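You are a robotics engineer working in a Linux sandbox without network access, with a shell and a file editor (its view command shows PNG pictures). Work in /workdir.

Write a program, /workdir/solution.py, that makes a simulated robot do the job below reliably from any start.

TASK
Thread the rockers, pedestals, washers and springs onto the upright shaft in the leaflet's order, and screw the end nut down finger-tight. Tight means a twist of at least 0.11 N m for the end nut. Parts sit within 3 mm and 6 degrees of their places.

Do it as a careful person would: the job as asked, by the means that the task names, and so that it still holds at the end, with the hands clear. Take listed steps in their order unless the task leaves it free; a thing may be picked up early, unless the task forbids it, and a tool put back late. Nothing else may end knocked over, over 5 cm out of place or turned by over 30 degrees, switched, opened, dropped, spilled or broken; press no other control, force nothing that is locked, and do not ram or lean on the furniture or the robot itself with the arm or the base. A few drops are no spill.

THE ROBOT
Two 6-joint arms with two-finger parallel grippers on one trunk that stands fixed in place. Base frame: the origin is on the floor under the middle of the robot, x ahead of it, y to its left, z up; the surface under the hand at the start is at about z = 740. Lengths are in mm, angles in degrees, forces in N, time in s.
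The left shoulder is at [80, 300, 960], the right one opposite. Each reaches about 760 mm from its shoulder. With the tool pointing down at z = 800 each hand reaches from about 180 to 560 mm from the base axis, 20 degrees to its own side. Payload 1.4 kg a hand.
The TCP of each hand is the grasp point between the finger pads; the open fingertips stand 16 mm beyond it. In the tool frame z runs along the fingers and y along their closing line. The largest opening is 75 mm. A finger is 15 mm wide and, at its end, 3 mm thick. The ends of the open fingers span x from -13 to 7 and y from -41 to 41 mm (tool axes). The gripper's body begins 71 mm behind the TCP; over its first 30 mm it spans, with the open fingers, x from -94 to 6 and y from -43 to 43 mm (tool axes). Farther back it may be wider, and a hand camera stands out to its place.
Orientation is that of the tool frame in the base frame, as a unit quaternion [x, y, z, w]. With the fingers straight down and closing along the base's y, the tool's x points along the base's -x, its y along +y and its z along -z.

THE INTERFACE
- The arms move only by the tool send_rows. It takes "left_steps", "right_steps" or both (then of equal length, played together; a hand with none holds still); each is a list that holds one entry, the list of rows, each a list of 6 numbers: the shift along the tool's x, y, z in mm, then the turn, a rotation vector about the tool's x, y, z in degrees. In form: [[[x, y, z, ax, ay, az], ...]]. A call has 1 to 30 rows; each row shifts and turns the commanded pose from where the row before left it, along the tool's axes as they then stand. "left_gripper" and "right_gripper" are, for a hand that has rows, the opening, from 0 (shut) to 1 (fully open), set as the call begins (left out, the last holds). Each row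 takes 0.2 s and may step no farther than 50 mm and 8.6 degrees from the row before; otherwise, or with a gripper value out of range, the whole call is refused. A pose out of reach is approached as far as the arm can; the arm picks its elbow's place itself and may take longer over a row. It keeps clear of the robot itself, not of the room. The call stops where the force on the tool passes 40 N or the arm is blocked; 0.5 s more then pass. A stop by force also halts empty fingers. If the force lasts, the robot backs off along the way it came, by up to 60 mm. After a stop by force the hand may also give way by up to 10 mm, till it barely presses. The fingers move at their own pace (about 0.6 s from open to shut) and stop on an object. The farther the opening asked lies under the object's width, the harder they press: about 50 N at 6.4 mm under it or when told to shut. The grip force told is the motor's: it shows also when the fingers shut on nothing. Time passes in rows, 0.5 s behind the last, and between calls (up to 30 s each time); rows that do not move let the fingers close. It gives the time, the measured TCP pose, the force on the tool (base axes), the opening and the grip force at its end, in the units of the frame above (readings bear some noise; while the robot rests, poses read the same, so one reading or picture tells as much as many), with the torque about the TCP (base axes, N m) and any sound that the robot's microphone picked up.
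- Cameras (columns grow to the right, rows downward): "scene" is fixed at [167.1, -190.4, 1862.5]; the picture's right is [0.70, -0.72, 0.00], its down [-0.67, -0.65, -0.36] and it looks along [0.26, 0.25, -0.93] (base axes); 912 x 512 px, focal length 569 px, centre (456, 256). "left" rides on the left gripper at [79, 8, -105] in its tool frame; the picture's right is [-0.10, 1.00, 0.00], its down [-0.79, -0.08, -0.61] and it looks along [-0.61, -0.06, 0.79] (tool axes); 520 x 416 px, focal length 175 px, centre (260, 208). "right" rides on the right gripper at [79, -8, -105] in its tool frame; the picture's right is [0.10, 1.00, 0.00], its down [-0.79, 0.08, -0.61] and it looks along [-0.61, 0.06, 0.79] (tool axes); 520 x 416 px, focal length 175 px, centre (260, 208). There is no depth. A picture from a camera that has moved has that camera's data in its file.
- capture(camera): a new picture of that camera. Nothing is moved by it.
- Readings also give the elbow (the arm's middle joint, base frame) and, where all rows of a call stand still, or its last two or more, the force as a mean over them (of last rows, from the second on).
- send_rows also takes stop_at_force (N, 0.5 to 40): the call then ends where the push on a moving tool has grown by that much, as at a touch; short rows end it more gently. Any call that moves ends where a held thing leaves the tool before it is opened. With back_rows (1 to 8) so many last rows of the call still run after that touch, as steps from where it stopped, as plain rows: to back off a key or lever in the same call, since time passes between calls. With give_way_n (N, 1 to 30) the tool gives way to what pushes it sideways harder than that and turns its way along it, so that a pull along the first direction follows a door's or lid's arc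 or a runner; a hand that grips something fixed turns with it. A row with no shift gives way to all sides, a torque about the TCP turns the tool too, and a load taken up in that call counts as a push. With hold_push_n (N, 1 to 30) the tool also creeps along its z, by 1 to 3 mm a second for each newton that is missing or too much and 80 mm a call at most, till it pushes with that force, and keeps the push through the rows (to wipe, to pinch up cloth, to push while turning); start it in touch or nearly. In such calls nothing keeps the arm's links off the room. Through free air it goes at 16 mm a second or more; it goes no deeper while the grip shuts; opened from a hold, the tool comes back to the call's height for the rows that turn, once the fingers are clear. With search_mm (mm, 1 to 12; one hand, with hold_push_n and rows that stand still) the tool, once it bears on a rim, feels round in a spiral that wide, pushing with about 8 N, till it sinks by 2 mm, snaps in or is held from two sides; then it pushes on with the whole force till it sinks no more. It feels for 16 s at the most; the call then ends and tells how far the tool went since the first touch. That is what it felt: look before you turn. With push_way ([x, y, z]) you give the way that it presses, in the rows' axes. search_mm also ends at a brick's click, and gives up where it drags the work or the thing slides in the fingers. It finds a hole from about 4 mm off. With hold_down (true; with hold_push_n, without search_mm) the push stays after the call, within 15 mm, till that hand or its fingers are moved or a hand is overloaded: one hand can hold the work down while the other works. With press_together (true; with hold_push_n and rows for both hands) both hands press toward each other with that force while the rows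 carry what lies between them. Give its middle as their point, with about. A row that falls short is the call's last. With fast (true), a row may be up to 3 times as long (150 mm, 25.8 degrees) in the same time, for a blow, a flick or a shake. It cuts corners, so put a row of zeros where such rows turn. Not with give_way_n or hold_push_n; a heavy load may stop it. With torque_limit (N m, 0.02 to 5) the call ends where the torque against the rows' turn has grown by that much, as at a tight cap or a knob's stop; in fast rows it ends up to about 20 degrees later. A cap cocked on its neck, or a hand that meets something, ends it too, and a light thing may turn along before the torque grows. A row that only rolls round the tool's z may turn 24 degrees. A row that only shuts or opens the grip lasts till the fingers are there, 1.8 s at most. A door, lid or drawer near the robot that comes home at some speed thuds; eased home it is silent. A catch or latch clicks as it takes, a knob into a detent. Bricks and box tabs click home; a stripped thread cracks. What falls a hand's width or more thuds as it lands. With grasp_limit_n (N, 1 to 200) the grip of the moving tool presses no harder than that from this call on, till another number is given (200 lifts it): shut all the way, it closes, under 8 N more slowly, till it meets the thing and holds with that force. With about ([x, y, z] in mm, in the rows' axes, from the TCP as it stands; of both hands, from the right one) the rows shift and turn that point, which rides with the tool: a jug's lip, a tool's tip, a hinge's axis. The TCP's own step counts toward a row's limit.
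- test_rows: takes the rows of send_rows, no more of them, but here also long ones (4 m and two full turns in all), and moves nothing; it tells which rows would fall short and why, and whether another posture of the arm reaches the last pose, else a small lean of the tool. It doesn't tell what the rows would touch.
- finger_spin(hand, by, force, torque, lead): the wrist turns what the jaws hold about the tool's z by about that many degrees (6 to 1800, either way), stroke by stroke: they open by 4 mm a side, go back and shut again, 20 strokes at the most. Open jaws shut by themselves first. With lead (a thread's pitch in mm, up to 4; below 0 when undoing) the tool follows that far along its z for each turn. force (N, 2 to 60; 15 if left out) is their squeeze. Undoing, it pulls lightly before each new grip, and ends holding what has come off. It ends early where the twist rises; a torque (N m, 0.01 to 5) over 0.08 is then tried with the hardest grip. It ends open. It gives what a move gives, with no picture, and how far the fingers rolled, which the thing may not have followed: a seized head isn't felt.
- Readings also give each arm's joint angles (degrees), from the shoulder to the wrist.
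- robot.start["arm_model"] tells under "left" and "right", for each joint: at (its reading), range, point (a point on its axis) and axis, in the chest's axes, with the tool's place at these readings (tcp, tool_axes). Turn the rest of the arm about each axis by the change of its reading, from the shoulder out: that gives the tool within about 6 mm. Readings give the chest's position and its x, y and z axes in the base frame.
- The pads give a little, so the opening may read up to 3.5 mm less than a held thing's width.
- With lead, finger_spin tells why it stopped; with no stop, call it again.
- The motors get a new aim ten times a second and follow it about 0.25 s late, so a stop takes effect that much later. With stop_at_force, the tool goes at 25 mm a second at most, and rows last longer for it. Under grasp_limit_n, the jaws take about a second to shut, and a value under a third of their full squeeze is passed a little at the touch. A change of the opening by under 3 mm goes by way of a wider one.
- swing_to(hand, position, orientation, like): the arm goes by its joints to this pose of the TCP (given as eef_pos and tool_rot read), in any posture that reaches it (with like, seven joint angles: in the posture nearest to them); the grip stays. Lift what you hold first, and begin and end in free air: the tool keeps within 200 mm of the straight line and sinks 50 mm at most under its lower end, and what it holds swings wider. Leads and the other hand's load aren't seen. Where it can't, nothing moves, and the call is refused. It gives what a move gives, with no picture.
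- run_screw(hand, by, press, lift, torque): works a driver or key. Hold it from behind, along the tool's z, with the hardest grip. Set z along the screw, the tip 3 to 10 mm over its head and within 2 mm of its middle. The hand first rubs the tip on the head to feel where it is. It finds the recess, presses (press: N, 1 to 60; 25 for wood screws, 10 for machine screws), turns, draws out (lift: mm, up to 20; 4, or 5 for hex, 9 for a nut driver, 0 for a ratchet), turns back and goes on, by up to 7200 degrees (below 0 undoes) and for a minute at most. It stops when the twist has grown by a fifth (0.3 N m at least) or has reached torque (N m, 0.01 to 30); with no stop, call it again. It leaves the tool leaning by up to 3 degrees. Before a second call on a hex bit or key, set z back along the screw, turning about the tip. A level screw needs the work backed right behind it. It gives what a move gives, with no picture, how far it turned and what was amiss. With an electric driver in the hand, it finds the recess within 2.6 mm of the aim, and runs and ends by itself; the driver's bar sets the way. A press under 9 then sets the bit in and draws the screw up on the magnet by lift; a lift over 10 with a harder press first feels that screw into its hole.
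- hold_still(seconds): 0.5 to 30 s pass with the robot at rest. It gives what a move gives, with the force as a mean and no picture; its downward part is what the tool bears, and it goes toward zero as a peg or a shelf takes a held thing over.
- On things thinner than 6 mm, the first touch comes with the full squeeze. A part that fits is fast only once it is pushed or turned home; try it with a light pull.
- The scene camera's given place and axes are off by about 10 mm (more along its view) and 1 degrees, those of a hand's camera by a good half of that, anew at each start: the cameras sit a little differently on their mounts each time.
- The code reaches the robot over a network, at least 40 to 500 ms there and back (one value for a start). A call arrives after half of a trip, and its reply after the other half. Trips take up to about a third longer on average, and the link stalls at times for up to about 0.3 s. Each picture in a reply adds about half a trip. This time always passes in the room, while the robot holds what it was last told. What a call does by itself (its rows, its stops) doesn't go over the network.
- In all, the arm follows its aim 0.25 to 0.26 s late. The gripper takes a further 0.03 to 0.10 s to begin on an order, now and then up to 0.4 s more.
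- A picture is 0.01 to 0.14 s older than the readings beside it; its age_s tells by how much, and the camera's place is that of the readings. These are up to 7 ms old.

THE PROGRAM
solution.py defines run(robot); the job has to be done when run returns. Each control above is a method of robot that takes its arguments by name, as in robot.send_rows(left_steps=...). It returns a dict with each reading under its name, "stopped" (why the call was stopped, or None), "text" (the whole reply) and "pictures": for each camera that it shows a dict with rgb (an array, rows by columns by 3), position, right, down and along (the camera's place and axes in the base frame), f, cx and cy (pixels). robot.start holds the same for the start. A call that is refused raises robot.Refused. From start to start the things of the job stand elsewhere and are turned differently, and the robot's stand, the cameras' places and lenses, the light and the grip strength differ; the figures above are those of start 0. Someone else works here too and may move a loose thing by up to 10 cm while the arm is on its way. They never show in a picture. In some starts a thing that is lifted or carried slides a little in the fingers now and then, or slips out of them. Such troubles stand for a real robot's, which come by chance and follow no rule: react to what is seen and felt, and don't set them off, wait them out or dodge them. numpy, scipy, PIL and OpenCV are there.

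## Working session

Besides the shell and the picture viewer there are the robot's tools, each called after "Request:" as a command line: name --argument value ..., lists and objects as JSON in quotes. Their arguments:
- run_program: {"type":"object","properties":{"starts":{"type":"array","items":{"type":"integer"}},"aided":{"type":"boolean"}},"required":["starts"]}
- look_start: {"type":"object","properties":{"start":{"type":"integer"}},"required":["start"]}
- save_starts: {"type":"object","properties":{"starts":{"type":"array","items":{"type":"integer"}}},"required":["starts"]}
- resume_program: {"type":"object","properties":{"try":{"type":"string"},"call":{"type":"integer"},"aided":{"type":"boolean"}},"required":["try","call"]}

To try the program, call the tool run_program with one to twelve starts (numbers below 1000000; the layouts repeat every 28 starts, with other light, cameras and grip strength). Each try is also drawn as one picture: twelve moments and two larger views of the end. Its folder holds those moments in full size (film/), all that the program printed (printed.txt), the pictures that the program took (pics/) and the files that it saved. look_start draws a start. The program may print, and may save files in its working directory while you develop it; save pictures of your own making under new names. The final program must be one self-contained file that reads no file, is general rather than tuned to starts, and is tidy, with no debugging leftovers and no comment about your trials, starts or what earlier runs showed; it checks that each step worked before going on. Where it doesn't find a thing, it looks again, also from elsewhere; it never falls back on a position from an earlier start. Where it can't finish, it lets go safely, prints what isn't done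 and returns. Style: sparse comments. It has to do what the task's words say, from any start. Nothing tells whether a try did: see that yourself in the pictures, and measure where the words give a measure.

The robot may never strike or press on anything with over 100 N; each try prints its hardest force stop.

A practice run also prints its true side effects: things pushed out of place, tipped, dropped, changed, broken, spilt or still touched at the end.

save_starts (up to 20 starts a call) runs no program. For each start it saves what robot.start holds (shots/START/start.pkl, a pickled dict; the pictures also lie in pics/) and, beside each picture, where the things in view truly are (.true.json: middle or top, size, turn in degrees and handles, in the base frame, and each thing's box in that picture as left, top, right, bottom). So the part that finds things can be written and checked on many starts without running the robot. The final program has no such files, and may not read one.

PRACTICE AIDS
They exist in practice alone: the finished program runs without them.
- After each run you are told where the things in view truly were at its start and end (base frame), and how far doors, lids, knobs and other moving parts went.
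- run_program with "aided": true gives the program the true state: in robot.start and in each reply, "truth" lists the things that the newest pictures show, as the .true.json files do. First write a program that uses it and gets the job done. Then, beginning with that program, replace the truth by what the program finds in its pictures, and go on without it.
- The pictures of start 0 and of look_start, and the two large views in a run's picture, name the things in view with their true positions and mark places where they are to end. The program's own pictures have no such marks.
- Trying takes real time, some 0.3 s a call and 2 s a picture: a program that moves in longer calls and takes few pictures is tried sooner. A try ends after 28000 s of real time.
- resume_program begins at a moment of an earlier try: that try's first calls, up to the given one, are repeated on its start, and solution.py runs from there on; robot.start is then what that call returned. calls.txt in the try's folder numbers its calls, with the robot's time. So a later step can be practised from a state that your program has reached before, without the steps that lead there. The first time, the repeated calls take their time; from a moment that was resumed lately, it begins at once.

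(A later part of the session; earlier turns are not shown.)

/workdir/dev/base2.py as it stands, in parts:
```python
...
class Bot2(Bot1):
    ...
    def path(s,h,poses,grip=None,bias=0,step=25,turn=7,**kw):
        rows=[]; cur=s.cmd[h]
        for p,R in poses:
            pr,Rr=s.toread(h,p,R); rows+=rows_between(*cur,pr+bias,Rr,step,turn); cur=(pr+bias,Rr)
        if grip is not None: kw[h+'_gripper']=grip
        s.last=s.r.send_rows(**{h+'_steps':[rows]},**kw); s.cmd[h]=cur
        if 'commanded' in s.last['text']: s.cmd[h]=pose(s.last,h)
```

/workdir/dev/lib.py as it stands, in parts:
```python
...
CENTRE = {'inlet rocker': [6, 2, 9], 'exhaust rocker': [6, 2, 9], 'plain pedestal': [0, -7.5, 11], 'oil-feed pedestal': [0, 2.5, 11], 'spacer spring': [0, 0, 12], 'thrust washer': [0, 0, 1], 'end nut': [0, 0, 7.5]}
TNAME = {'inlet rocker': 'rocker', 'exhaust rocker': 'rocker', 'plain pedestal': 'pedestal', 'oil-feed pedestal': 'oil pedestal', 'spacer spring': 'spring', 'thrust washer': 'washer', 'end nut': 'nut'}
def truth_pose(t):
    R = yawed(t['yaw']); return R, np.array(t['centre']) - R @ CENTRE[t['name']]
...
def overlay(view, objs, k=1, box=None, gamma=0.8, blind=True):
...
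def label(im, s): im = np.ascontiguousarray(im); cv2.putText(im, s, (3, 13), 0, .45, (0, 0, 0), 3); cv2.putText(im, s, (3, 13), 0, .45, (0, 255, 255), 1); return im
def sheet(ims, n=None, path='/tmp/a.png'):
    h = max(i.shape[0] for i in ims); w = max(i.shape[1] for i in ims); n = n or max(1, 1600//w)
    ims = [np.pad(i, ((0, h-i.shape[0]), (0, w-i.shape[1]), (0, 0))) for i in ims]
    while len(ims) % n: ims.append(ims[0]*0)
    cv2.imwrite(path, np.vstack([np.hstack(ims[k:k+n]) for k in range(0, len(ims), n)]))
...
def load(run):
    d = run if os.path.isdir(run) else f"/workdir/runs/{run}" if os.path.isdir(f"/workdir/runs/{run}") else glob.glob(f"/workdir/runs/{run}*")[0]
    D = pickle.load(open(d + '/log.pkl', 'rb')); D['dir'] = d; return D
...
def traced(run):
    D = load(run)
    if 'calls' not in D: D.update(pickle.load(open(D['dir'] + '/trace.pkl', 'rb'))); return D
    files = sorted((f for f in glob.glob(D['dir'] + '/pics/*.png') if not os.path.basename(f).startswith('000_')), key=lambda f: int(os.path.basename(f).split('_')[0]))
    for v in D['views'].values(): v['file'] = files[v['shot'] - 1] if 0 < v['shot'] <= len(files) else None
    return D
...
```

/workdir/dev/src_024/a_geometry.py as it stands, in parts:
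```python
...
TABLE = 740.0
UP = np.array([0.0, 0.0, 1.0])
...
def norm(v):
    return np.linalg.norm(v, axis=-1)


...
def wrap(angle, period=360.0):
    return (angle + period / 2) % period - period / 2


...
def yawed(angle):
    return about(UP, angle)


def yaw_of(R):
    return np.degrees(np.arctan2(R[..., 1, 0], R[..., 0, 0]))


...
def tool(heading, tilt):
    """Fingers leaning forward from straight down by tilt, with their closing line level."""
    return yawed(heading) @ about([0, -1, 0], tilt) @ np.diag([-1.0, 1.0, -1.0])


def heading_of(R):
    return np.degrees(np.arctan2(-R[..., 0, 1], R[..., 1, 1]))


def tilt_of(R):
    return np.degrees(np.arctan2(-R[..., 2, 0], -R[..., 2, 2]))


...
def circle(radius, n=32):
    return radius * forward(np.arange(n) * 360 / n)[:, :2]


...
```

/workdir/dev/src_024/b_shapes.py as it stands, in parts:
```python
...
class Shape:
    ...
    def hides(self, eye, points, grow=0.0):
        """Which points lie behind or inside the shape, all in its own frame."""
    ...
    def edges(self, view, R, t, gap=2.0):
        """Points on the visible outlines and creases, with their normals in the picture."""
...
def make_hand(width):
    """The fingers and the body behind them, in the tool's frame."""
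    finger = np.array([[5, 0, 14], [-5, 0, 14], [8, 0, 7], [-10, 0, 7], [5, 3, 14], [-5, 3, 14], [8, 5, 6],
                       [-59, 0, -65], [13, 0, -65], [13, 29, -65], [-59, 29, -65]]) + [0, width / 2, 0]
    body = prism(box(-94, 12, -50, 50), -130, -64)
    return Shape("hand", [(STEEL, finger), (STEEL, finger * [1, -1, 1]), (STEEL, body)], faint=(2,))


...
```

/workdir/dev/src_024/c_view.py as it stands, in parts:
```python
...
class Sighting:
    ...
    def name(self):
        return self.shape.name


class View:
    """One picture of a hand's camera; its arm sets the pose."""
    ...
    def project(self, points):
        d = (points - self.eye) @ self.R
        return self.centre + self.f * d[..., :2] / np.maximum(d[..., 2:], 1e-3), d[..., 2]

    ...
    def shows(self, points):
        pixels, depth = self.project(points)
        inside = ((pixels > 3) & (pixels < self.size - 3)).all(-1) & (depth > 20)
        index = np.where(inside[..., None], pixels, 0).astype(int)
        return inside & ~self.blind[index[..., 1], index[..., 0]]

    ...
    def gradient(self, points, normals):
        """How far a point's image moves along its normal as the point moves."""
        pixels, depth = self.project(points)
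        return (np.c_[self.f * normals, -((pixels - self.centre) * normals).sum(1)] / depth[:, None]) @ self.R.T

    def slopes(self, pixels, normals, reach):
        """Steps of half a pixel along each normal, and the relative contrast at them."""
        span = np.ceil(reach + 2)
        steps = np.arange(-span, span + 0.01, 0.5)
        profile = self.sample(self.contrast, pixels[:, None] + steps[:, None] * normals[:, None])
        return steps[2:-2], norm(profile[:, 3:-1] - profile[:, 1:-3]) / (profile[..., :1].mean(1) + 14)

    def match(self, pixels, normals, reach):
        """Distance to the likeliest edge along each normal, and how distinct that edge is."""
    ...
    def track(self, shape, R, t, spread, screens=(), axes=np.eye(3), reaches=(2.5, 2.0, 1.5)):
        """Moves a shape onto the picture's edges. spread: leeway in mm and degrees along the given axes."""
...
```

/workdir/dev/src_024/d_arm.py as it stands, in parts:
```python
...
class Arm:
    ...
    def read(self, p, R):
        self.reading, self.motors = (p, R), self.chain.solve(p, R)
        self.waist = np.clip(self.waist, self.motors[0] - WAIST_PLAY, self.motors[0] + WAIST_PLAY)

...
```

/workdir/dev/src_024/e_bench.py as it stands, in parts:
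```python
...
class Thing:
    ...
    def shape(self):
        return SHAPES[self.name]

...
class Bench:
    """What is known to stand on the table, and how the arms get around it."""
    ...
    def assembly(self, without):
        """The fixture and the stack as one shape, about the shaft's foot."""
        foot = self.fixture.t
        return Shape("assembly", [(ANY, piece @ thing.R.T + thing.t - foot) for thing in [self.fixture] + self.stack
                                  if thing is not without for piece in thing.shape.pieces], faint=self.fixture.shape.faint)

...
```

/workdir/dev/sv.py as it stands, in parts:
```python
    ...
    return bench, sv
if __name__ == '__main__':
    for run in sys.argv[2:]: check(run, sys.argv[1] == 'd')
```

```bash
cd /workdir; cat dev/pic.py dev/lib.py dev/sights.py; ls runs
```

```text
# python3 dev/pic.py zoom x0,y0,x1,y1 RUN:call[,call] ...
exec(open('/workdir/dev/lib.py').read())
ims = []; k = float(sys.argv[1]); bx = eval(sys.argv[2])
for spec in sys.argv[3:]:
    run, idx = spec.split(':'); D = traced(run)
    for i in ([i for i, v in D['views'].items() if idx in v['where']] if not idx[0].isdigit() else map(int, idx.split(','))):
        v = tview(D, i); T = [t for t in D['tracks'] if t['call'] == i]
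        ims.append(label(overlay(v, [(SHAPES[t['name']], t['R'], t['t']) for t in T] if not os.environ.get('RAW') else [], k, bx, blind=not os.environ.get('RAW')), '%s %d %s' % (run[-3:], i, ' '.join('%.2f' % t['support'] for t in T))))
sheet(ims)
import glob, pickle, json, time, sys, os
for _f in sorted(glob.glob('/workdir/src/*.py')): exec(compile(open(_f).read(), _f, 'exec'))
np.set_printoptions(precision=1, suppress=True, linewidth=200)
CENTRE = {'inlet rocker': [6, 2, 9], 'exhaust rocker': [6, 2, 9], 'plain pedestal': [0, -7.5, 11], 'oil-feed pedestal': [0, 2.5, 11], 'spacer spring': [0, 0, 12], 'thrust washer': [0, 0, 1], 'end nut': [0, 0, 7.5]}
TNAME = {'inlet rocker': 'rocker', 'exhaust rocker': 'rocker', 'plain pedestal': 'pedestal', 'oil-feed pedestal': 'oil pedestal', 'spacer spring': 'spring', 'thrust washer': 'washer', 'end nut': 'nut'}
def truth_pose(t):
    R = yawed(t['yaw']); return R, np.array(t['centre']) - R @ CENTRE[t['name']]
def pic_axes(pic): return Rotation.from_matrix(np.c_[pic['right'], pic['down'], pic['along']]).as_matrix()
def overlay(view, objs, k=1, box=None, gamma=0.8, blind=True):
    im = (255*(view.rgb[:, :, ::-1]/255.)**gamma).astype(np.uint8)
    if blind: im[view.blind, 0] = im[view.blind, 0]*.7+76
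    x0, y0, x1, y1 = box or (0, 0, im.shape[1], im.shape[0])
    M = np.float32([[k, 0, -x0*k + (k-1)/2], [0, k, -y0*k + (k-1)/2]])
    im = cv2.warpAffine(im, M, (int((x1-x0)*k), int((y1-y0)*k)), flags=cv2.INTER_CUBIC)
    for sh, R, t in objs:
        P, n = sh.edges(view, R, t, 1.5)
        if not len(P): continue
        uv, z = view.project(P @ R.T + t)
        for u in uv[(np.abs(uv) < 2000).all(1)]:
            cv2.circle(im, (int(((u[0]-x0)*k-.5)*8), int(((u[1]-y0)*k-.5)*8)), 6 if k > 1.5 else 2, (255, 255, 0), -1, cv2.LINE_AA, 3)
    return im
def label(im, s): im = np.ascontiguousarray(im); cv2.putText(im, s, (3, 13), 0, .45, (0, 0, 0), 3); cv2.putText(im, s, (3, 13), 0, .45, (0, 255, 255), 1); return im
def sheet(ims, n=None, path='/tmp/a.png'):
    h = max(i.shape[0] for i in ims); w = max(i.shape[1] for i in ims); n = n or max(1, 1600//w)
    ims = [np.pad(i, ((0, h-i.shape[0]), (0, w-i.shape[1]), (0, 0))) for i in ims]
    while len(ims) % n: ims.append(ims[0]*0)
    cv2.imwrite(path, np.vstack([np.hstack(ims[k:k+n]) for k in range(0, len(ims), n)]))
class End(BaseException): pass
def load(run):
    d = run if os.path.isdir(run) else f"/workdir/runs/{run}" if os.path.isdir(f"/workdir/runs/{run}") else glob.glob(f"/workdir/runs/{run}*")[0]
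    D = pickle.load(open(d + '/log.pkl', 'rb')); D['dir'] = d; return D
class Replay:
    class Refused(Exception): pass
    def __init__(s, run, upto=None):
        s.D = load(run); s.start = s.D['start']; s.i = 0; s.upto = upto or len(s.D['log']); s.last = s.start
        s.files = sorted(f for f in glob.glob(s.D['dir'] + '/pics/*.png') if not os.path.basename(f).startswith('000_'))
        s.files.sort(key=lambda f: int(os.path.basename(f).split('_')[0])); s.k = 0
    def __getattr__(s, name):
        def call(**kw):
            if s.i >= s.upto: raise End()
            n, k, r = s.D['log'][s.i]; s.i += 1
            if n != name: raise End(f'call {s.i}: {name} instead of {n}')
            r = dict(r); r['pictures'] = {c: dict(p) for c, p in r['pictures'].items()}
            for c, p in r['pictures'].items(): p['rgb'] = cv2.imread(s.files[s.k])[:, :, ::-1].copy(); s.k += 1
            s.last = r; return r
        return call
def truths(D, upto=None):
    out = {}
    for r in [D['start']] + [e[2] for e in D['log'][:upto]]:
        for t in r.get('truth') or []:
            out[(t['name'], tuple(np.round(np.array(t['centre'])[:2] / 3)))] = t
    return list(out.values())
KIND = {'inlet rocker': 'inlet rocker', 'exhaust rocker': 'exhaust rocker', 'plain pedestal': 'plain pedestal', 'oil-feed pedestal': 'oil pedestal', 'spacer spring': 'spring', 'thrust washer': 'washer', 'end nut': 'nut'}
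def traced(run):
    D = load(run)
    if 'calls' not in D: D.update(pickle.load(open(D['dir'] + '/trace.pkl', 'rb'))); return D
    files = sorted((f for f in glob.glob(D['dir'] + '/pics/*.png') if not os.path.basename(f).startswith('000_')), key=lambda f: int(os.path.basename(f).split('_')[0]))
    for v in D['views'].values(): v['file'] = files[v['shot'] - 1] if 0 < v['shot'] <= len(files) else None
    return D
def tview(D, i):
    e = D['views'][i]; v = View(dict(rgb=cv2.imread(e['file'])[:, :, ::-1].copy(), f=e['f'], cx=260, cy=208), None, None)
    v.eye, v.R, v.tool = e['eye'], e['R'], e['tool']; v.blind = v.mask(make_hand(e['width']), *v.tool[::-1], 4); return v
class Fake:
    Refused = type('Refused', (Exception,), {})
    def __init__(s, st): s.start = st
def state(run, call):
    """The bench as the program knew it at the last picture up to this call."""
    D = traced(run); st = dict(D['start']); b = Bench(Fake(st)); k = max(i for i in D['views'] if i <= call); V = D['views'][k]
    for a in b.arms:
        a.error[:] = D['views'][max(i for i, v in D['views'].items() if i <= call and v['arm'] == a.name)]['errors']
        a.take(D['log'][max(i for i in D['calls'] if i <= call) - 1][2])
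    for name, R, t, kind in V['things']:
        th = Thing(name, R, t, kind=kind); (b.stack if t[2] > 770 else b.things).append(th)
    b.fixture = next(x for x in b.things if x.name == 'fixture'); b.to_wall, b.to_edge = D['maps']
    return D, b
# collects the pictures of parts on the shaft with the true yaw -> /tmp/sights.pkl
exec(open('/workdir/dev/lib.py').read())
cases = []
for run in sys.argv[1:]:
    run = os.path.basename(run); D = traced(run)
    for i, V in D['views'].items():
        if not V['where'].endswith('sight'): continue
        tr = [t for t in D['tracks'] if t['call'] == i]; base = tr[0]; name = tr[1]['name']
        if name in ('washer', 'spring'): continue
        T = [x for x in D['log'][i - 1][2].get('truth') or [] if x['name'] in CENTRE and TNAME[x['name']] == name]
        T = [x for x in T if norm(truth_pose(x)[1] - tr[1]['t0']) < 10]
        if not T: continue
        things = [Thing(n, R, t, kind=k) for n, R, t, k in V['things']]
        fixture = next(x for x in things if x.name == 'fixture'); stack = [x for x in things if x.t[2] > 770]
        if V['load']: p, R = V['tool']; part = Thing(name, R @ V['load'][1], p + R @ V['load'][2])
        else: part = stack.pop()
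        cases.append(dict(run=run, call=i, kind=T[0]['name'], yaw=T[0]['yaw'], held=bool(V['load']), view=tview(D, i), part=(part.name, part.R, part.t), fixture=(fixture.R, fixture.t), stack=[(x.name, x.R, x.t) for x in stack], t0=base['t0']))
for c in cases: c['view'] = c['view'].__dict__
pickle.dump(cases, open('/tmp/sights.pkl', 'wb')); print(len(cases))
003_start1
004_start1
005_start1
006_start1
006_start11
007_start1
008_start1
009_start1
010_start1
011_start1
012_start1
012_start2
012_start3
013_start0
014_start14
014_start18
014_start3
014_start5
014_start7
014_start9
015_start11
015_start5
015_start9
016_start0
016_start11
016_start5
016_start9
017_start0
017_start11
018_start1
018_start11
018_start15
018_start19
019_start17
019_start27
019_start3
019_start7
020_start10
020_start12
020_start13
020_start16
020_start20
020_start21
020_start22
020_start23
020_start24
020_start4
020_start6
020_start8
021_start17
021_start21
021_start3
022_start27
022_start3
022_start5
023_start10
023_start12
024_start10
024_start12
025_start25
025_start26
025_start3
```

```bash
cd /workdir; export OMP_NUM_THREADS=1; rm -f /tmp/a.png; RAW=1 python3 dev/pic.py 2.6 160,130,360,330 025_start26:342,344,347,351,353,450
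```

```text
(no output)
```

View /tmp/a.png

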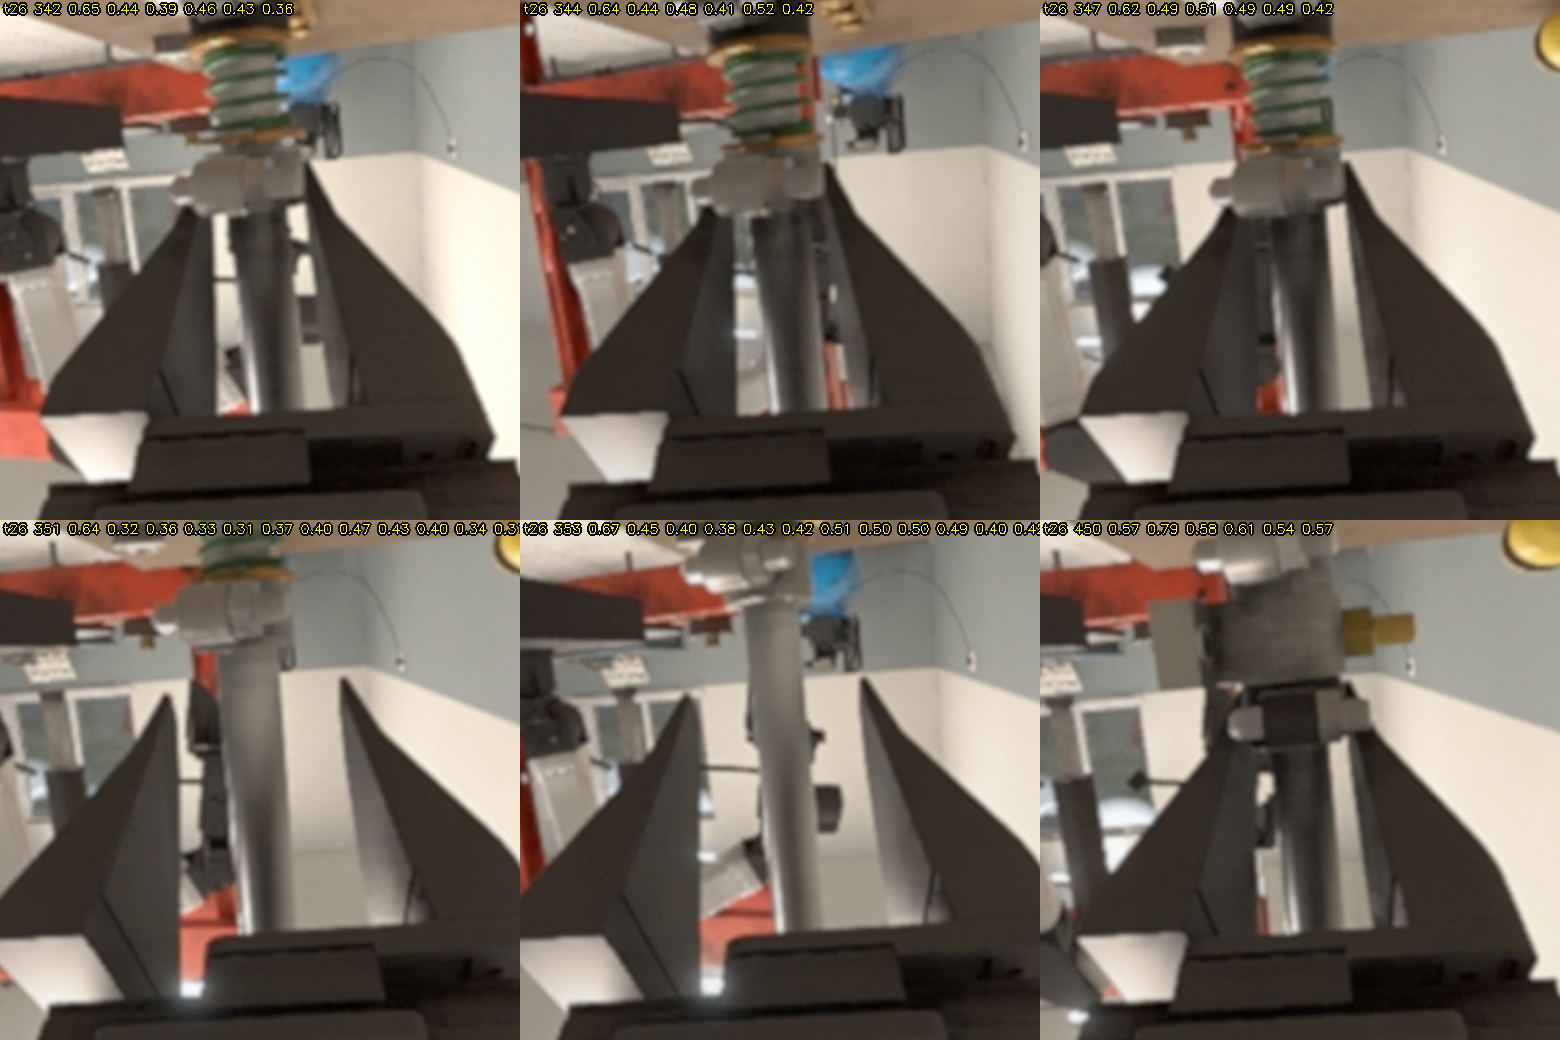

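```bash
cd /workdir; export OMP_NUM_THREADS=1; cat > dev/sight_stats.py <<'E'
exec(open('/workdir/dev/lib.py').read())
import re
rows=[]
for run in sys.argv[1:]:
    run=os.path.basename(run); D=traced(run)
    if 'out' not in D: continue
    tgt=wrap(yaw_of(D['fixture'][0]),180)-90 if D.get('fixture') else None
    prev=None
    for i,s in D['out']:
        m=re.match(r'\s+(inlet rocker|exhaust rocker|plain pedestal|oil pedestal) s([\d.]+) b([\d.]+) .*\] (-?[\d.]+) was (-?[\d.]+)',s)
        if not m: continue
        V=D['views'][i]; tr=[t for t in D['tracks'] if t['call']==i]; name=tr[1]['name']
        T=[x for x in D['log'][i-1][2].get('truth') or [] if x['name'] in CENTRE and TNAME[x['name']]==name and norm(truth_pose(x)[1]-tr[1]['t0'])<10]
        if not T: continue
        true=wrap(T[0]['yaw']+90); key=(m[1],round(tr[1]['t0'][2]/10))
        rows.append((run,i,m[1],V['where'].split('>')[-2] ,prev!=key,float(m[2]),float(m[4]),float(m[5]),true,round(tgt,1), heading_of(V['tool'][1]), tilt_of(V['tool'][1]))); prev=key
pickle.dump(rows,open('/tmp/ss.pkl','wb'))
for kind in ('inlet rocker','exhaust rocker','pedestal'):
    R=[r for r in rows if kind in r[2]]
    for lo,hi in((0,.5),(.5,.55),(.55,.6),(.6,.7),(.7,1)):
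        e=np.array([r[6]-r[8] for r in R if lo<=r[5]<hi])
        if len(e): print(kind,lo,hi,len(e),'seen-true rms %.1f max %.1f'%(np.sqrt((e**2).mean()),np.abs(e).max()))
    e=np.array([r[7]-r[8] for r in R if r[4]]); print(kind,'first prior',len(e),'rms %.1f'%np.sqrt((e**2).mean()),np.sort(np.abs(e))[-8:])
E
python3 dev/sight_stats.py runs/02[0-5]*
```

```text
inlet rocker 0 0.5 10 seen-true rms 2.7 max 7.7
inlet rocker 0.5 0.55 10 seen-true rms 4.5 max 8.5
inlet rocker 0.55 0.6 18 seen-true rms 4.0 max 15.3
inlet rocker 0.6 0.7 29 seen-true rms 1.3 max 4.0
inlet rocker 0.7 1 5 seen-true rms 0.8 max 1.6
inlet rocker first prior 28 rms 2.8 [3.8 3.9 3.9 4.  4.1 5.  5.1 5.2]
exhaust rocker 0 0.5 1 seen-true rms 0.3 max 0.3
exhaust rocker 0.55 0.6 2 seen-true rms 0.1 max 0.1
exhaust rocker 0.6 0.7 16 seen-true rms 1.7 max 4.0
exhaust rocker 0.7 1 41 seen-true rms 0.7 max 2.9
exhaust rocker first prior 29 rms 3.2 [3.9 4.  4.1 4.8 4.8 4.9 6.  9.1]
pedestal 0.6 0.7 10 seen-true rms 0.8 max 1.9
pedestal 0.7 1 17 seen-true rms 0.9 max 1.8
pedestal first prior 23 rms 1.1 [1.  1.1 1.2 1.8 1.9 2.  2.1 2.2]
```

```bash
cd /workdir; export OMP_NUM_THREADS=1; python3 - <<'E'
import pickle
rows=pickle.load(open('/tmp/ss.pkl','rb'))
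for r in rows:
    if r[2]=='inlet rocker': print(r[0],r[1],r[3],int(r[4]),'s%.2f seen %.1f was %.1f true %.0f  err %.1f  head %.0f tilt %.0f'%(r[5],r[6],r[7],r[8],r[6]-r[8],r[10],r[11]), '<<<' if abs(r[6]-r[8])>3 else '')
E
python3 dev/sights.py runs/02[1-5]*
```

```text
021_start17 92 align 1 s0.71 seen -4.0 was -0.1 true -4  err 0.0  head -81 tilt 60 
021_start17 95 align 0 s0.72 seen -1.9 was -0.2 true -2  err 0.1  head -77 tilt 61 
021_start17 97 align 0 s0.75 seen -1.2 was -0.5 true -1  err -0.2  head -76 tilt 61 
021_start17 101 askew 0 s0.63 seen -1.6 was -1.2 true -1  err -0.6  head -76 tilt 61 
021_start17 325 align 1 s0.62 seen -3.2 was -0.2 true -4  err 0.8  head -80 tilt 61 
021_start17 327 align 0 s0.68 seen -1.3 was -0.5 true -2  err 0.7  head -78 tilt 61 
021_start17 331 askew 0 s0.64 seen -2.7 was -1.3 true -2  err -0.7  head -78 tilt 61 
021_start17 558 align 1 s0.67 seen 0.2 was -0.1 true -1  err 1.2  head -90 tilt 62 
021_start17 562 askew 0 s0.61 seen -0.6 was 0.2 true -1  err 0.4  head -90 tilt 62 
021_start21 89 align 1 s0.58 seen 0.9 was -0.1 true 3  err -2.1  head -72 tilt 61 
021_start21 93 askew 0 s0.50 seen 1.3 was 0.9 true 3  err -1.7  head -72 tilt 61 
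021_start21 300 align 1 s0.72 seen 0.6 was 0.4 true -1  err 1.6  head 90 tilt 61 
021_start21 304 askew 0 s0.58 seen 2.7 was 0.6 true 2  err 0.7  head 90 tilt 61 
021_start21 494 align 1 s0.60 seen -0.4 was 0.2 true 0  err -0.4  head 90 tilt 51 
021_start21 498 askew 0 s0.62 seen -0.8 was -0.4 true -2  err 1.2  head 90 tilt 51 
021_start3 79 align 1 s0.62 seen -4.0 was 0.1 true -5  err 1.0  head -80 tilt 61 
021_start3 81 align 0 s0.67 seen -3.5 was -0.6 true -2  err -1.5  head -77 tilt 61 
021_start3 84 align 0 s0.64 seen 0.1 was -0.4 true 1  err -0.9  head -74 tilt 61 
021_start3 88 askew 0 s0.59 seen -0.1 was 0.1 true 1  err -1.1  head -74 tilt 61 
021_start3 270 align 1 s0.64 seen 5.0 was 0.1 true 3  err 2.0  head -70 tilt 61 
021_start3 272 align 0 s0.69 seen -0.3 was 0.1 true -1  err 0.7  head -75 tilt 61 
021_start3 276 askew 0 s0.59 seen -1.3 was -0.3 true -1  err -0.3  head -75 tilt 61 
021_start3 571 align 1 s0.56 seen 2.9 was -0.1 true -2  err 4.9  head 70 tilt 52 <<<
021_start3 573 align 0 s0.54 seen -12.7 was 0.2 true -5  err -7.7  head 68 tilt 52 <<<
022_start27 89 align 1 s0.47 seen -1.9 was -0.3 true -3  err 1.1  head -91 tilt 60 
022_start27 91 align 0 s0.42 seen -1.6 was -0.5 true -1  err -0.6  head -90 tilt 61 
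022_start27 95 examine 0 s0.50 seen -1.4 was -1.6 true -1  err -0.4  head -90 tilt 61 
022_start27 303 align 1 s0.55 seen -3.5 was 0.0 true -4  err 0.5  head -81 tilt 61 
022_start27 305 align 0 s0.49 seen -1.8 was -0.4 true -2  err 0.2  head -78 tilt 62 
022_start27 309 examine 0 s0.49 seen -2.6 was -1.8 true -2  err -0.6  head -78 tilt 61 
022_start27 534 align 1 s0.41 seen 1.5 was -0.2 true 1  err 0.5  head -71 tilt 52 
022_start27 538 examine 0 s0.45 seen -0.1 was 1.5 true 1  err -1.1  head -71 tilt 53 
022_start5 76 align 1 s0.57 seen 12.3 was -0.3 true -3  err 15.3  head 71 tilt 61 <<<
022_start5 78 align 0 s0.66 seen -12.0 was 0.2 true -16  err 4.0  head 58 tilt 61 <<<
022_start5 80 align 0 s0.57 seen -0.8 was -0.4 true -5  err 4.2  head 70 tilt 61 <<<
022_start5 84 examine 0 s0.71 seen -4.4 was -0.8 true -5  err 0.6  head 70 tilt 60 
022_start5 287 align 1 s0.54 seen -2.6 was 0.0 true -1  err -1.6  head -72 tilt 61 
022_start5 289 align 0 s0.59 seen 1.6 was -0.7 true 1  err 0.6  head -70 tilt 61 
022_start5 293 examine 0 s0.57 seen 0.6 was 1.6 true 1  err -0.4  head -70 tilt 61 
022_start5 566 align 1 s0.62 seen -4.9 was 0.1 true -4  err -0.9  head -81 tilt 63 
022_start5 568 align 0 s0.66 seen -0.1 was -0.5 true 0  err -0.1  head -77 tilt 63 
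022_start5 572 examine 0 s0.66 seen -1.1 was -0.1 true -1  err -0.1  head -77 tilt 63 
025_start25 86 align 1 s0.59 seen 3.5 was 0.0 true 5  err -1.5  head -70 tilt 61 
025_start25 88 align 0 s0.56 seen 0.1 was 0.2 true 1  err -0.9  head -73 tilt 61 
025_start25 92 examine 0 s0.64 seen 0.1 was 0.1 true 1  err -0.9  head -74 tilt 61 
025_start25 323 align 1 s0.52 seen 0.8 was -0.2 true 0  err 0.8  head -90 tilt 61 
025_start25 327 examine 1 s0.68 seen -0.9 was 0.8 true -1  err 0.1  head -90 tilt 60 
025_start25 559 align 1 s0.62 seen -1.5 was -0.1 true -2  err 0.5  head -81 tilt 48 
025_start25 563 examine 0 s0.57 seen -2.4 was -1.5 true -2  err -0.4  head -81 tilt 48 
025_start26 88 align 1 s0.52 seen -0.7 was 0.2 true -5  err 4.3  head -82 tilt 61 <<<
025_start26 92 examine 0 s0.61 seen -6.2 was -0.7 true -5  err -1.2  head -82 tilt 61 
025_start26 94 examine 0 s0.56 seen -6.0 was -0.7 true -5  err -1.0  head -81 tilt 60 
025_start26 100 align 1 s0.57 seen -5.5 was -6.0 true -6  err 0.5  head -86 tilt 61 
025_start26 102 align 0 s0.56 seen -1.4 was -0.3 true -1  err -0.4  head -81 tilt 61 
025_start26 106 examine 1 s0.59 seen -1.8 was -1.4 true -1  err -0.8  head -81 tilt 61 
025_start26 342 align 1 s0.46 seen 4.8 was -0.1 true 2  err 2.8  head -100 tilt 60 
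025_start26 344 align 0 s0.52 seen -11.5 was -0.6 true -3  err -8.5  head -106 tilt 61 <<<
025_start26 347 align 0 s0.49 seen 0.3 was 0.0 true 8  err -7.7  head -94 tilt 61 <<<
025_start26 351 examine 0 s0.47 seen 8.0 was 0.3 true 8  err 0.0  head -94 tilt 61 
025_start26 353 examine 0 s0.51 seen 1.0 was 0.3 true 8  err -7.0  head -100 tilt 60 <<<
025_start26 594 align 1 s0.58 seen 0.3 was -0.1 true -1  err 1.3  head -91 tilt 52 
025_start26 598 examine 0 s0.44 seen -0.5 was 0.3 true -1  err 0.5  head -92 tilt 52 
025_start26 600 examine 0 s0.53 seen -0.4 was 0.3 true -1  err 0.6  head -90 tilt 52 
025_start3 130 align 1 s0.65 seen -2.9 was -0.1 true -4  err 1.1  head -80 tilt 61 
025_start3 133 align 0 s0.67 seen -1.7 was -0.3 true -2  err 0.3  head -78 tilt 61 
025_start3 137 examine 0 s0.61 seen -3.7 was -1.7 true -2  err -1.7  head -78 tilt 61 
025_start3 139 examine 0 s0.64 seen -3.3 was -1.7 true -2  err -1.3  head -82 tilt 60 
025_start3 348 align 1 s0.66 seen 2.2 was 0.1 true 2  err 0.2  head -73 tilt 61 
025_start3 350 align 0 s0.66 seen 1.6 was 0.4 true 0  err 1.6  head -75 tilt 61 
025_start3 354 examine 1 s0.61 seen -1.8 was 1.6 true 0  err -1.8  head -75 tilt 60 
025_start3 603 align 1 s0.61 seen 1.0 was -0.1 true 0  err 1.0  head -71 tilt 52 
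025_start3 607 examine 0 s0.50 seen -0.9 was 1.0 true 0  err -0.9  head -72 tilt 53 
159
```

```bash
cd /workdir; export OMP_NUM_THREADS=1; cat > dev/sight_lib.py <<'E'
exec(open('/workdir/dev/lib.py').read())
cases=pickle.load(open('/tmp/sights.pkl','rb'))
for c in cases:
    v=View.__new__(View); v.__dict__=c['view']; c['view']=v
def setup(c):
    b=Bench.__new__(Bench); b.fixture=Thing('fixture',*c['fixture']); b.stack=[Thing(*x) for x in c['stack']]
    part=Thing(*c['part']); view=c['view']; below=b.assembly(part)
    base=view.track(below,np.eye(3),c['t0'],[2.5,2.5,2.5,.3,.3,.3],[(part.shape,part.R,part.t)])
    t=base.t+(part.t[2]-TABLE)*base.R[:,2]
    return view,part,t,[(below,base.R,base.t)]
E
cat > /tmp/v.py <<'E'
exec(open('/workdir/dev/sight_lib.py').read())
ims=[]
want=[('021_start3',573),('022_start5',76),('025_start26',344),('025_start26',353),('021_start17',95),('025_start26',88)]
for c in cases:
    if (c['run'],c['call']) in want:
        view,part,t,scr=setup(c)
        s=view.track(part.shape,yawed(c['yaw']),t,[.4,.4,1.5,.8,.8,0.3],scr)
        u=view.project(s.t+9*UP)[0].astype(int); bx=(u[0]-48,u[1]-28,u[0]+48,u[1]+28)
        ims.append(label(overlay(view,[],8,bx,blind=False),'%s %d'%(c['run'],c['call'])))
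        im=overlay(view,[],8,bx,blind=False)
        for p in view.project(s.points@s.R.T+s.t)[0]: cv2.circle(im,(int((p[0]-bx[0])*8),int((p[1]-bx[1])*8)),2,(255,255,0),-1)
        ims.append(im)
sheet(ims[:8],2)
E
rm -f /tmp/a.png; python3 /tmp/v.py
```

```text
(no output)
```

View /tmp/a.png

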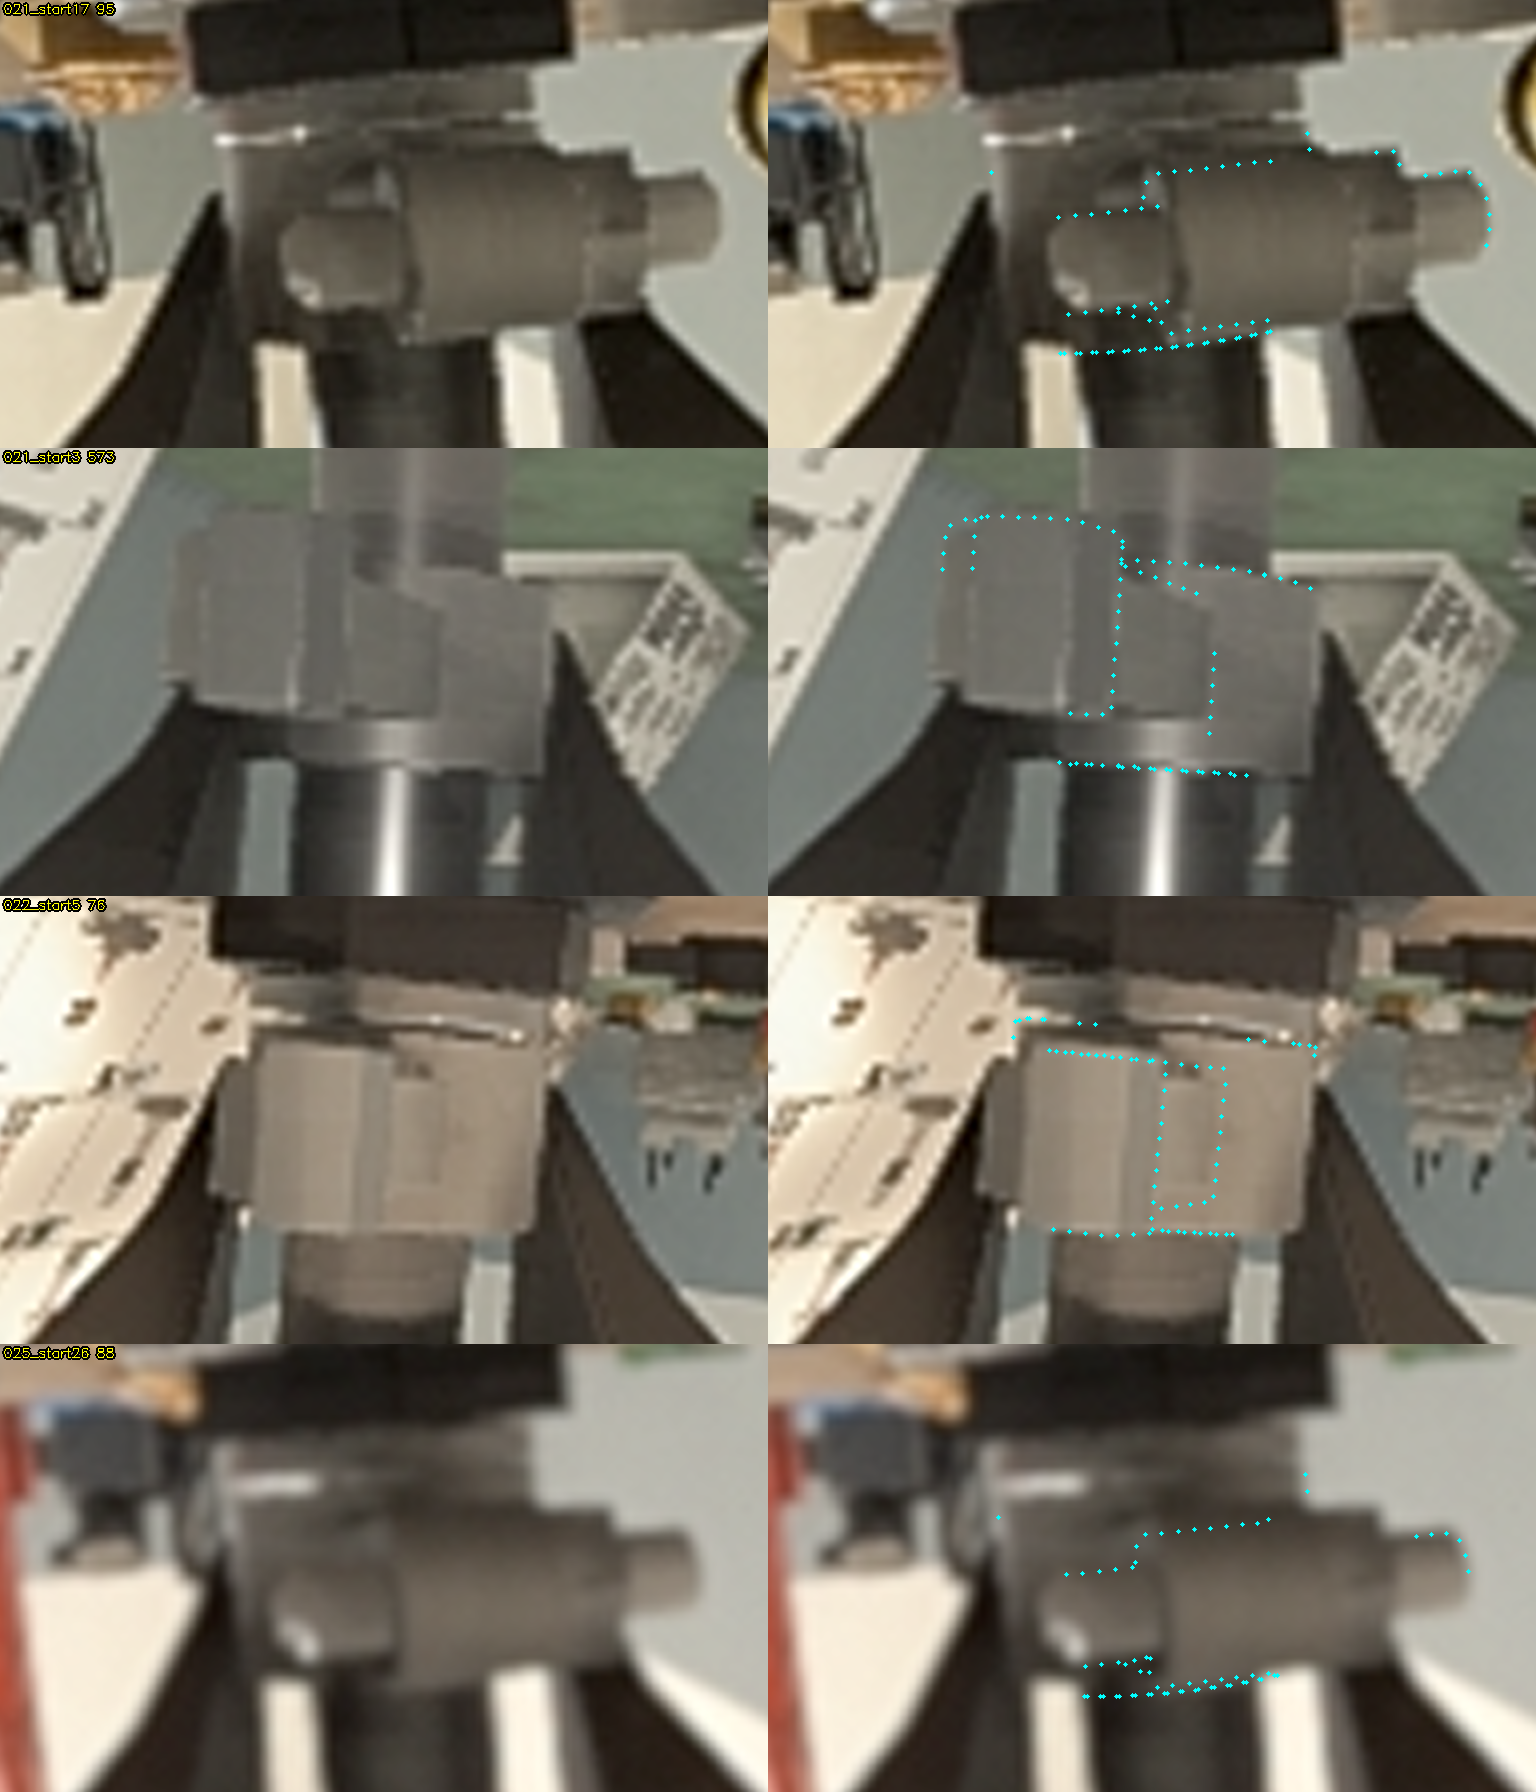

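```bash
cd /workdir; export OMP_NUM_THREADS=1; sed -i "s/view=tview(D, i),/view=tview(D, i), width=V['width'], where=V['where'],/" dev/sights.py; python3 dev/sights.py runs/02[1-5]*; cat > /tmp/e.py <<'E'
exec(open('/workdir/dev/sight_lib.py').read())
def report(name,errs):
    out=name.ljust(22)
    for kind in ('inlet','exhaust','pedestal'):
        for held in (True,False):
            e=np.abs([x for c,x in errs if kind in c['kind'] and c['held']==held])
            if len(e): out+=' | %s%s n%d rms %.1f >3:%d mx %.0f'%(kind[:2],'H' if held else 'F',len(e),np.sqrt((e**2).mean()),(e>3).sum(),e.max())
    print(out)
S=[(c,*setup(c)) for c in cases]
def pick(view,part,t,scr,turns,pen=0.005):
    tries=[view.track(part.shape,yawed(turn)@part.R,t,[.4,.4,1.5,.8,.8,2.5],scr) for turn in turns]
    return max(tries,key=lambda s:s.support-pen*abs(yaw_of(s.R@part.R.T)))
if __name__=='__main__':
  for mode in ('now','3d'):
    errs=[]
    for c,view,part,t,scr in S:
        v=copy(view)
        if mode=='3d': v.blind=np.zeros_like(v.blind); scr=scr+[(make_hand(c['width']),v.tool[1],v.tool[0])]
        s=pick(v,part,t,scr,(0,-7,7,-14,14)); errs.append((c,wrap(yaw_of(s.R)-c['yaw'])))
    report(mode,errs)
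E
time python3 /tmp/e.py
```

```text
159
now                    | inH n44 rms 1.8 >3:4 mx 8 | inF n28 rms 1.6 >3:1 mx 7 | exH n37 rms 1.2 >3:1 mx 5 | exF n23 rms 0.8 >3:0 mx 2 | peH n2 rms 1.4 >3:0 mx 2 | peF n25 rms 0.7 >3:0 mx 2
3d                     | inH n44 rms 1.3 >3:2 mx 4 | inF n28 rms 1.6 >3:1 mx 7 | exH n37 rms 0.6 >3:0 mx 1 | exF n23 rms 0.8 >3:0 mx 2 | peH n2 rms 1.5 >3:0 mx 2 | peF n25 rms 0.7 >3:0 mx 2
real	0m26.790s
user	0m24.440s
sys	0m2.316s
```

```bash
cd /workdir; export OMP_NUM_THREADS=1; cat > /tmp/e2.py <<'E'
src=open('/tmp/e.py').read().split("if __name__")[0]; exec(src)
S2=[]
for c,view,part,t,scr in S:
    if 'rocker' not in c['kind']: continue
    v=copy(view); v.blind=np.zeros_like(v.blind); scr=scr+[(make_hand(c['width']),v.tool[1],v.tool[0])]
    s=pick(v,Thing(part.name,yawed(c['yaw']),part.t),t,scr,(-14,-7,7,14),0)
    S2.append((c,v,part,s.t,scr))
YAWS=np.arange(-30,30.1,1.0)
def profile(shape,c,v,t,scr):
    out=[]
    for d in YAWS:
        R=yawed(c['yaw']+d); P,n=shape.edges(v,R,t,1.5); X=P@R.T+t; free=v.shows(X)
        for sc,Rs,ts in scr: free&=~sc.hides(Rs.T@(v.eye-ts),(X-ts)@Rs,1.0)
        X,n,P=X[free],n[free],P[free]; px=v.project(X)[0]; G=v.gradient(X,n); sens=np.radians(np.cross(X-t,G))[:,2]
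        steps,slope=v.slopes(px,n,2)
        # gradient along the edge, to reject crossing edges
        _,cross=v.slopes(px,n[:,::-1]*[1,-1],1)
        out.append((sens,steps,slope,cross[:,cross.shape[1]//2],P))
    return out
if __name__=='__main__':
    pickle.dump([({k:x for k,x in c.items() if k!='view'},profile(part.shape,c,v,t,scr)) for c,v,part,t,scr in S2],open('/tmp/prof.pkl','wb'))
E
time python3 /tmp/e2.py; cat > /tmp/e3.py <<'E'
import pickle,numpy as np,cv2,itertools
PR=pickle.load(open('/tmp/prof.pkl','rb')); YAWS=np.arange(-30,30.1,1.0)
def score(o,c0,tol,pw,smin,ori,base):
    sens,steps,slope,cross,P=o
    peak=slope/np.maximum(cv2.dilate(slope,np.ones((1,5),np.uint8)),1e-6)
    st=peak**pw*slope**2/(slope**2+c0**2+(ori*cross[:,None])**2)
    st=(st*np.exp(-.5*(steps/tol)**2)).max(1)
    w=np.minimum(np.abs(sens)/smin,1) if smin else np.ones(len(st))
    return (w*st).sum()/w.sum() if base is None else (w*(st-base)).sum()
res=[]
for c0,tol,pw,smin,ori,base in itertools.product((.015,.03,.06),(.7,1.2),(6,),(0,.3,.6),(0,1.5),(None,.25)):
    line=[]
    E={}
    for c,pr in PR:
        s=np.array([score(o,c0,tol,pw,smin,ori,base) for o in pr]); s=np.convolve(np.r_[s[0],s,s[-1]],[.25,.5,.25],'valid')
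        near=np.abs(YAWS)<=3
        E.setdefault(c['kind'][:2],[]).append((YAWS[s.argmax()],(s[near].max()-s[np.abs(YAWS)>4].max())/np.abs(s[near].max())))
    a,b=np.array(E['in']),np.array(E['ex'])
    res.append(((np.abs(a[:,0])>3).sum()+(np.abs(b[:,0])>3).sum(),-np.percentile(a[:,1],10),(c0,tol,pw,smin,ori,base),(np.abs(a[:,0])>3).sum(),np.sqrt((np.clip(a[:,0],-4,4)**2).mean()).round(2),np.sqrt((np.clip(b[:,0],-4,4)**2).mean()).round(2),np.median(a[:,1]).round(2)))
res.sort(key=lambda r:r[:2])
for r in res[:14]+res[-3:]: print(r[0],'%.3f'%-r[1],r[2],*r[3:])
E
time python3 /tmp/e3.py
```

```text
1 0.053 (0.03, 1.2, 6, 0, 1.5, None) 1 1.21 0.87 0.13
1 0.038 (0.015, 1.2, 6, 0, 1.5, None) 1 1.19 0.86 0.12
2 0.206 (0.06, 1.2, 6, 0.3, 1.5, 0.25) 2 1.23 0.85 0.57
2 0.079 (0.03, 1.2, 6, 0.6, 1.5, None) 1 1.1 0.97 0.2
2 0.061 (0.015, 1.2, 6, 0.6, 1.5, None) 1 1.1 0.97 0.18
2 0.048 (0.015, 1.2, 6, 0.3, 1.5, None) 1 1.1 0.98 0.19
3 0.171 (0.03, 1.2, 6, 0.3, 1.5, 0.25) 2 1.23 0.98 0.43
3 0.155 (0.03, 1.2, 6, 0.6, 1.5, 0.25) 2 1.22 0.99 0.4
3 0.124 (0.015, 1.2, 6, 0.6, 1.5, 0.25) 2 1.22 0.99 0.33
3 0.083 (0.03, 1.2, 6, 0.3, 1.5, None) 2 1.17 0.98 0.21
3 0.065 (0.06, 1.2, 6, 0, 1.5, None) 3 1.35 0.84 0.14
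3 0.047 (0.06, 1.2, 6, 0.3, 1.5, None) 2 1.2 0.97 0.26
4 0.115 (0.06, 1.2, 6, 0, 1.5, 0.25) 4 1.42 0.82 0.28
4 0.051 (0.03, 0.7, 6, 0.6, 1.5, None) 3 1.29 0.97 0.22
17 -0.156 (0.015, 0.7, 6, 0.3, 0, 0.25) 11 1.84 1.48 0.22
18 -0.029 (0.015, 0.7, 6, 0, 0, None) 15 2.09 1.2 0.07
21 -0.173 (0.015, 0.7, 6, 0, 0, 0.25) 14 2.02 1.58 0.1
real	0m41.121s
user	0m37.537s
sys	0m2.830s

real	0m28.521s
user	0m27.920s
sys	0m0.069s
```

```bash
cd /workdir; export OMP_NUM_THREADS=1; cat > /tmp/e4.py <<'E'
exec(open('/tmp/e3.py').read().split('res=[]')[0])
import matplotlib; matplotlib.use('Agg'); import matplotlib.pyplot as plt
I=[(c,pr) for c,pr in PR if c['kind'].startswith('in')]
fig,ax=plt.subplots(9,8,figsize=(16,13))
for a,(c,pr) in zip(ax.ravel(),I):
    for cfg,col,k in (((0.03,1.2,6,0.6,1.5,None),'b',1),((0.06,1.2,6,0.3,1.5,0.25),'r',1/30)):
        s=np.array([score(o,*cfg) for o in pr])*k; s=np.convolve(np.r_[s[0],s,s[-1]],[.25,.5,.25],'valid'); a.plot(YAWS,s,col,lw=1)
    a.axvline(0,c='k',lw=.5); a.set_title('%s %d %s'%(c['run'][2:3]+c['run'][9:],c['call'],'H' if c['held'] else 'F'),fontsize=8,pad=1); a.set_ylim(-.2,.8); a.set_xticks([]); a.set_yticks([])
plt.tight_layout(pad=.3); plt.savefig('/tmp/a.png',dpi=90)
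E
rm -f /tmp/a.png; python3 /tmp/e4.py
```

```text
Traceback (most recent call last):
  File "/tmp/e4.py", line 2, in <module>
    import matplotlib; matplotlib.use('Agg'); import matplotlib.pyplot as plt
    ^^^^^^^^^^^^^^^^^
ModuleNotFoundError: No module named 'matplotlib'
```

View /tmp/a.png

```text
The path /tmp/a.png does not exist. Please provide a valid path.
```

```bash
cd /workdir; export OMP_NUM_THREADS=1; cat > /tmp/e4.py <<'E'
exec(open('/tmp/e3.py').read().split('res=[]')[0])
I=[(c,pr) for c,pr in PR if c['kind'].startswith('in')]
im=np.full((9*110,8*185,3),255,np.uint8)
for j,(c,pr) in enumerate(I[:72]):
    x0,y0=j%8*185,j//8*110
    cv2.line(im,(x0+90,y0+12),(x0+90,y0+108),(0,0,0),1); cv2.rectangle(im,(x0,y0),(x0+184,y0+109),(200,200,200))
    for cfg,col,k in (((0.03,1.2,6,0.6,1.5,None),(255,0,0),1),((0.06,1.2,6,0.3,1.5,0.25),(0,0,255),1/30)):
        s=np.array([score(o,*cfg) for o in pr])*k; s=np.convolve(np.r_[s[0],s,s[-1]],[.25,.5,.25],'valid')
        cv2.polylines(im,[np.c_[x0+90+3*YAWS,y0+85-100*np.clip(s,-.25,.85)].astype(np.int32)],False,col,1,cv2.LINE_AA)
    cv2.putText(im,'%s %d %s'%(c['run'][9:],c['call'],'H' if c['held'] else 'F'),(x0+2,y0+12),0,.4,(0,0,0))
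cv2.imwrite('/tmp/a.png',im)
E
rm -f /tmp/a.png; python3 /tmp/e4.py
```

```text
(no output)
```

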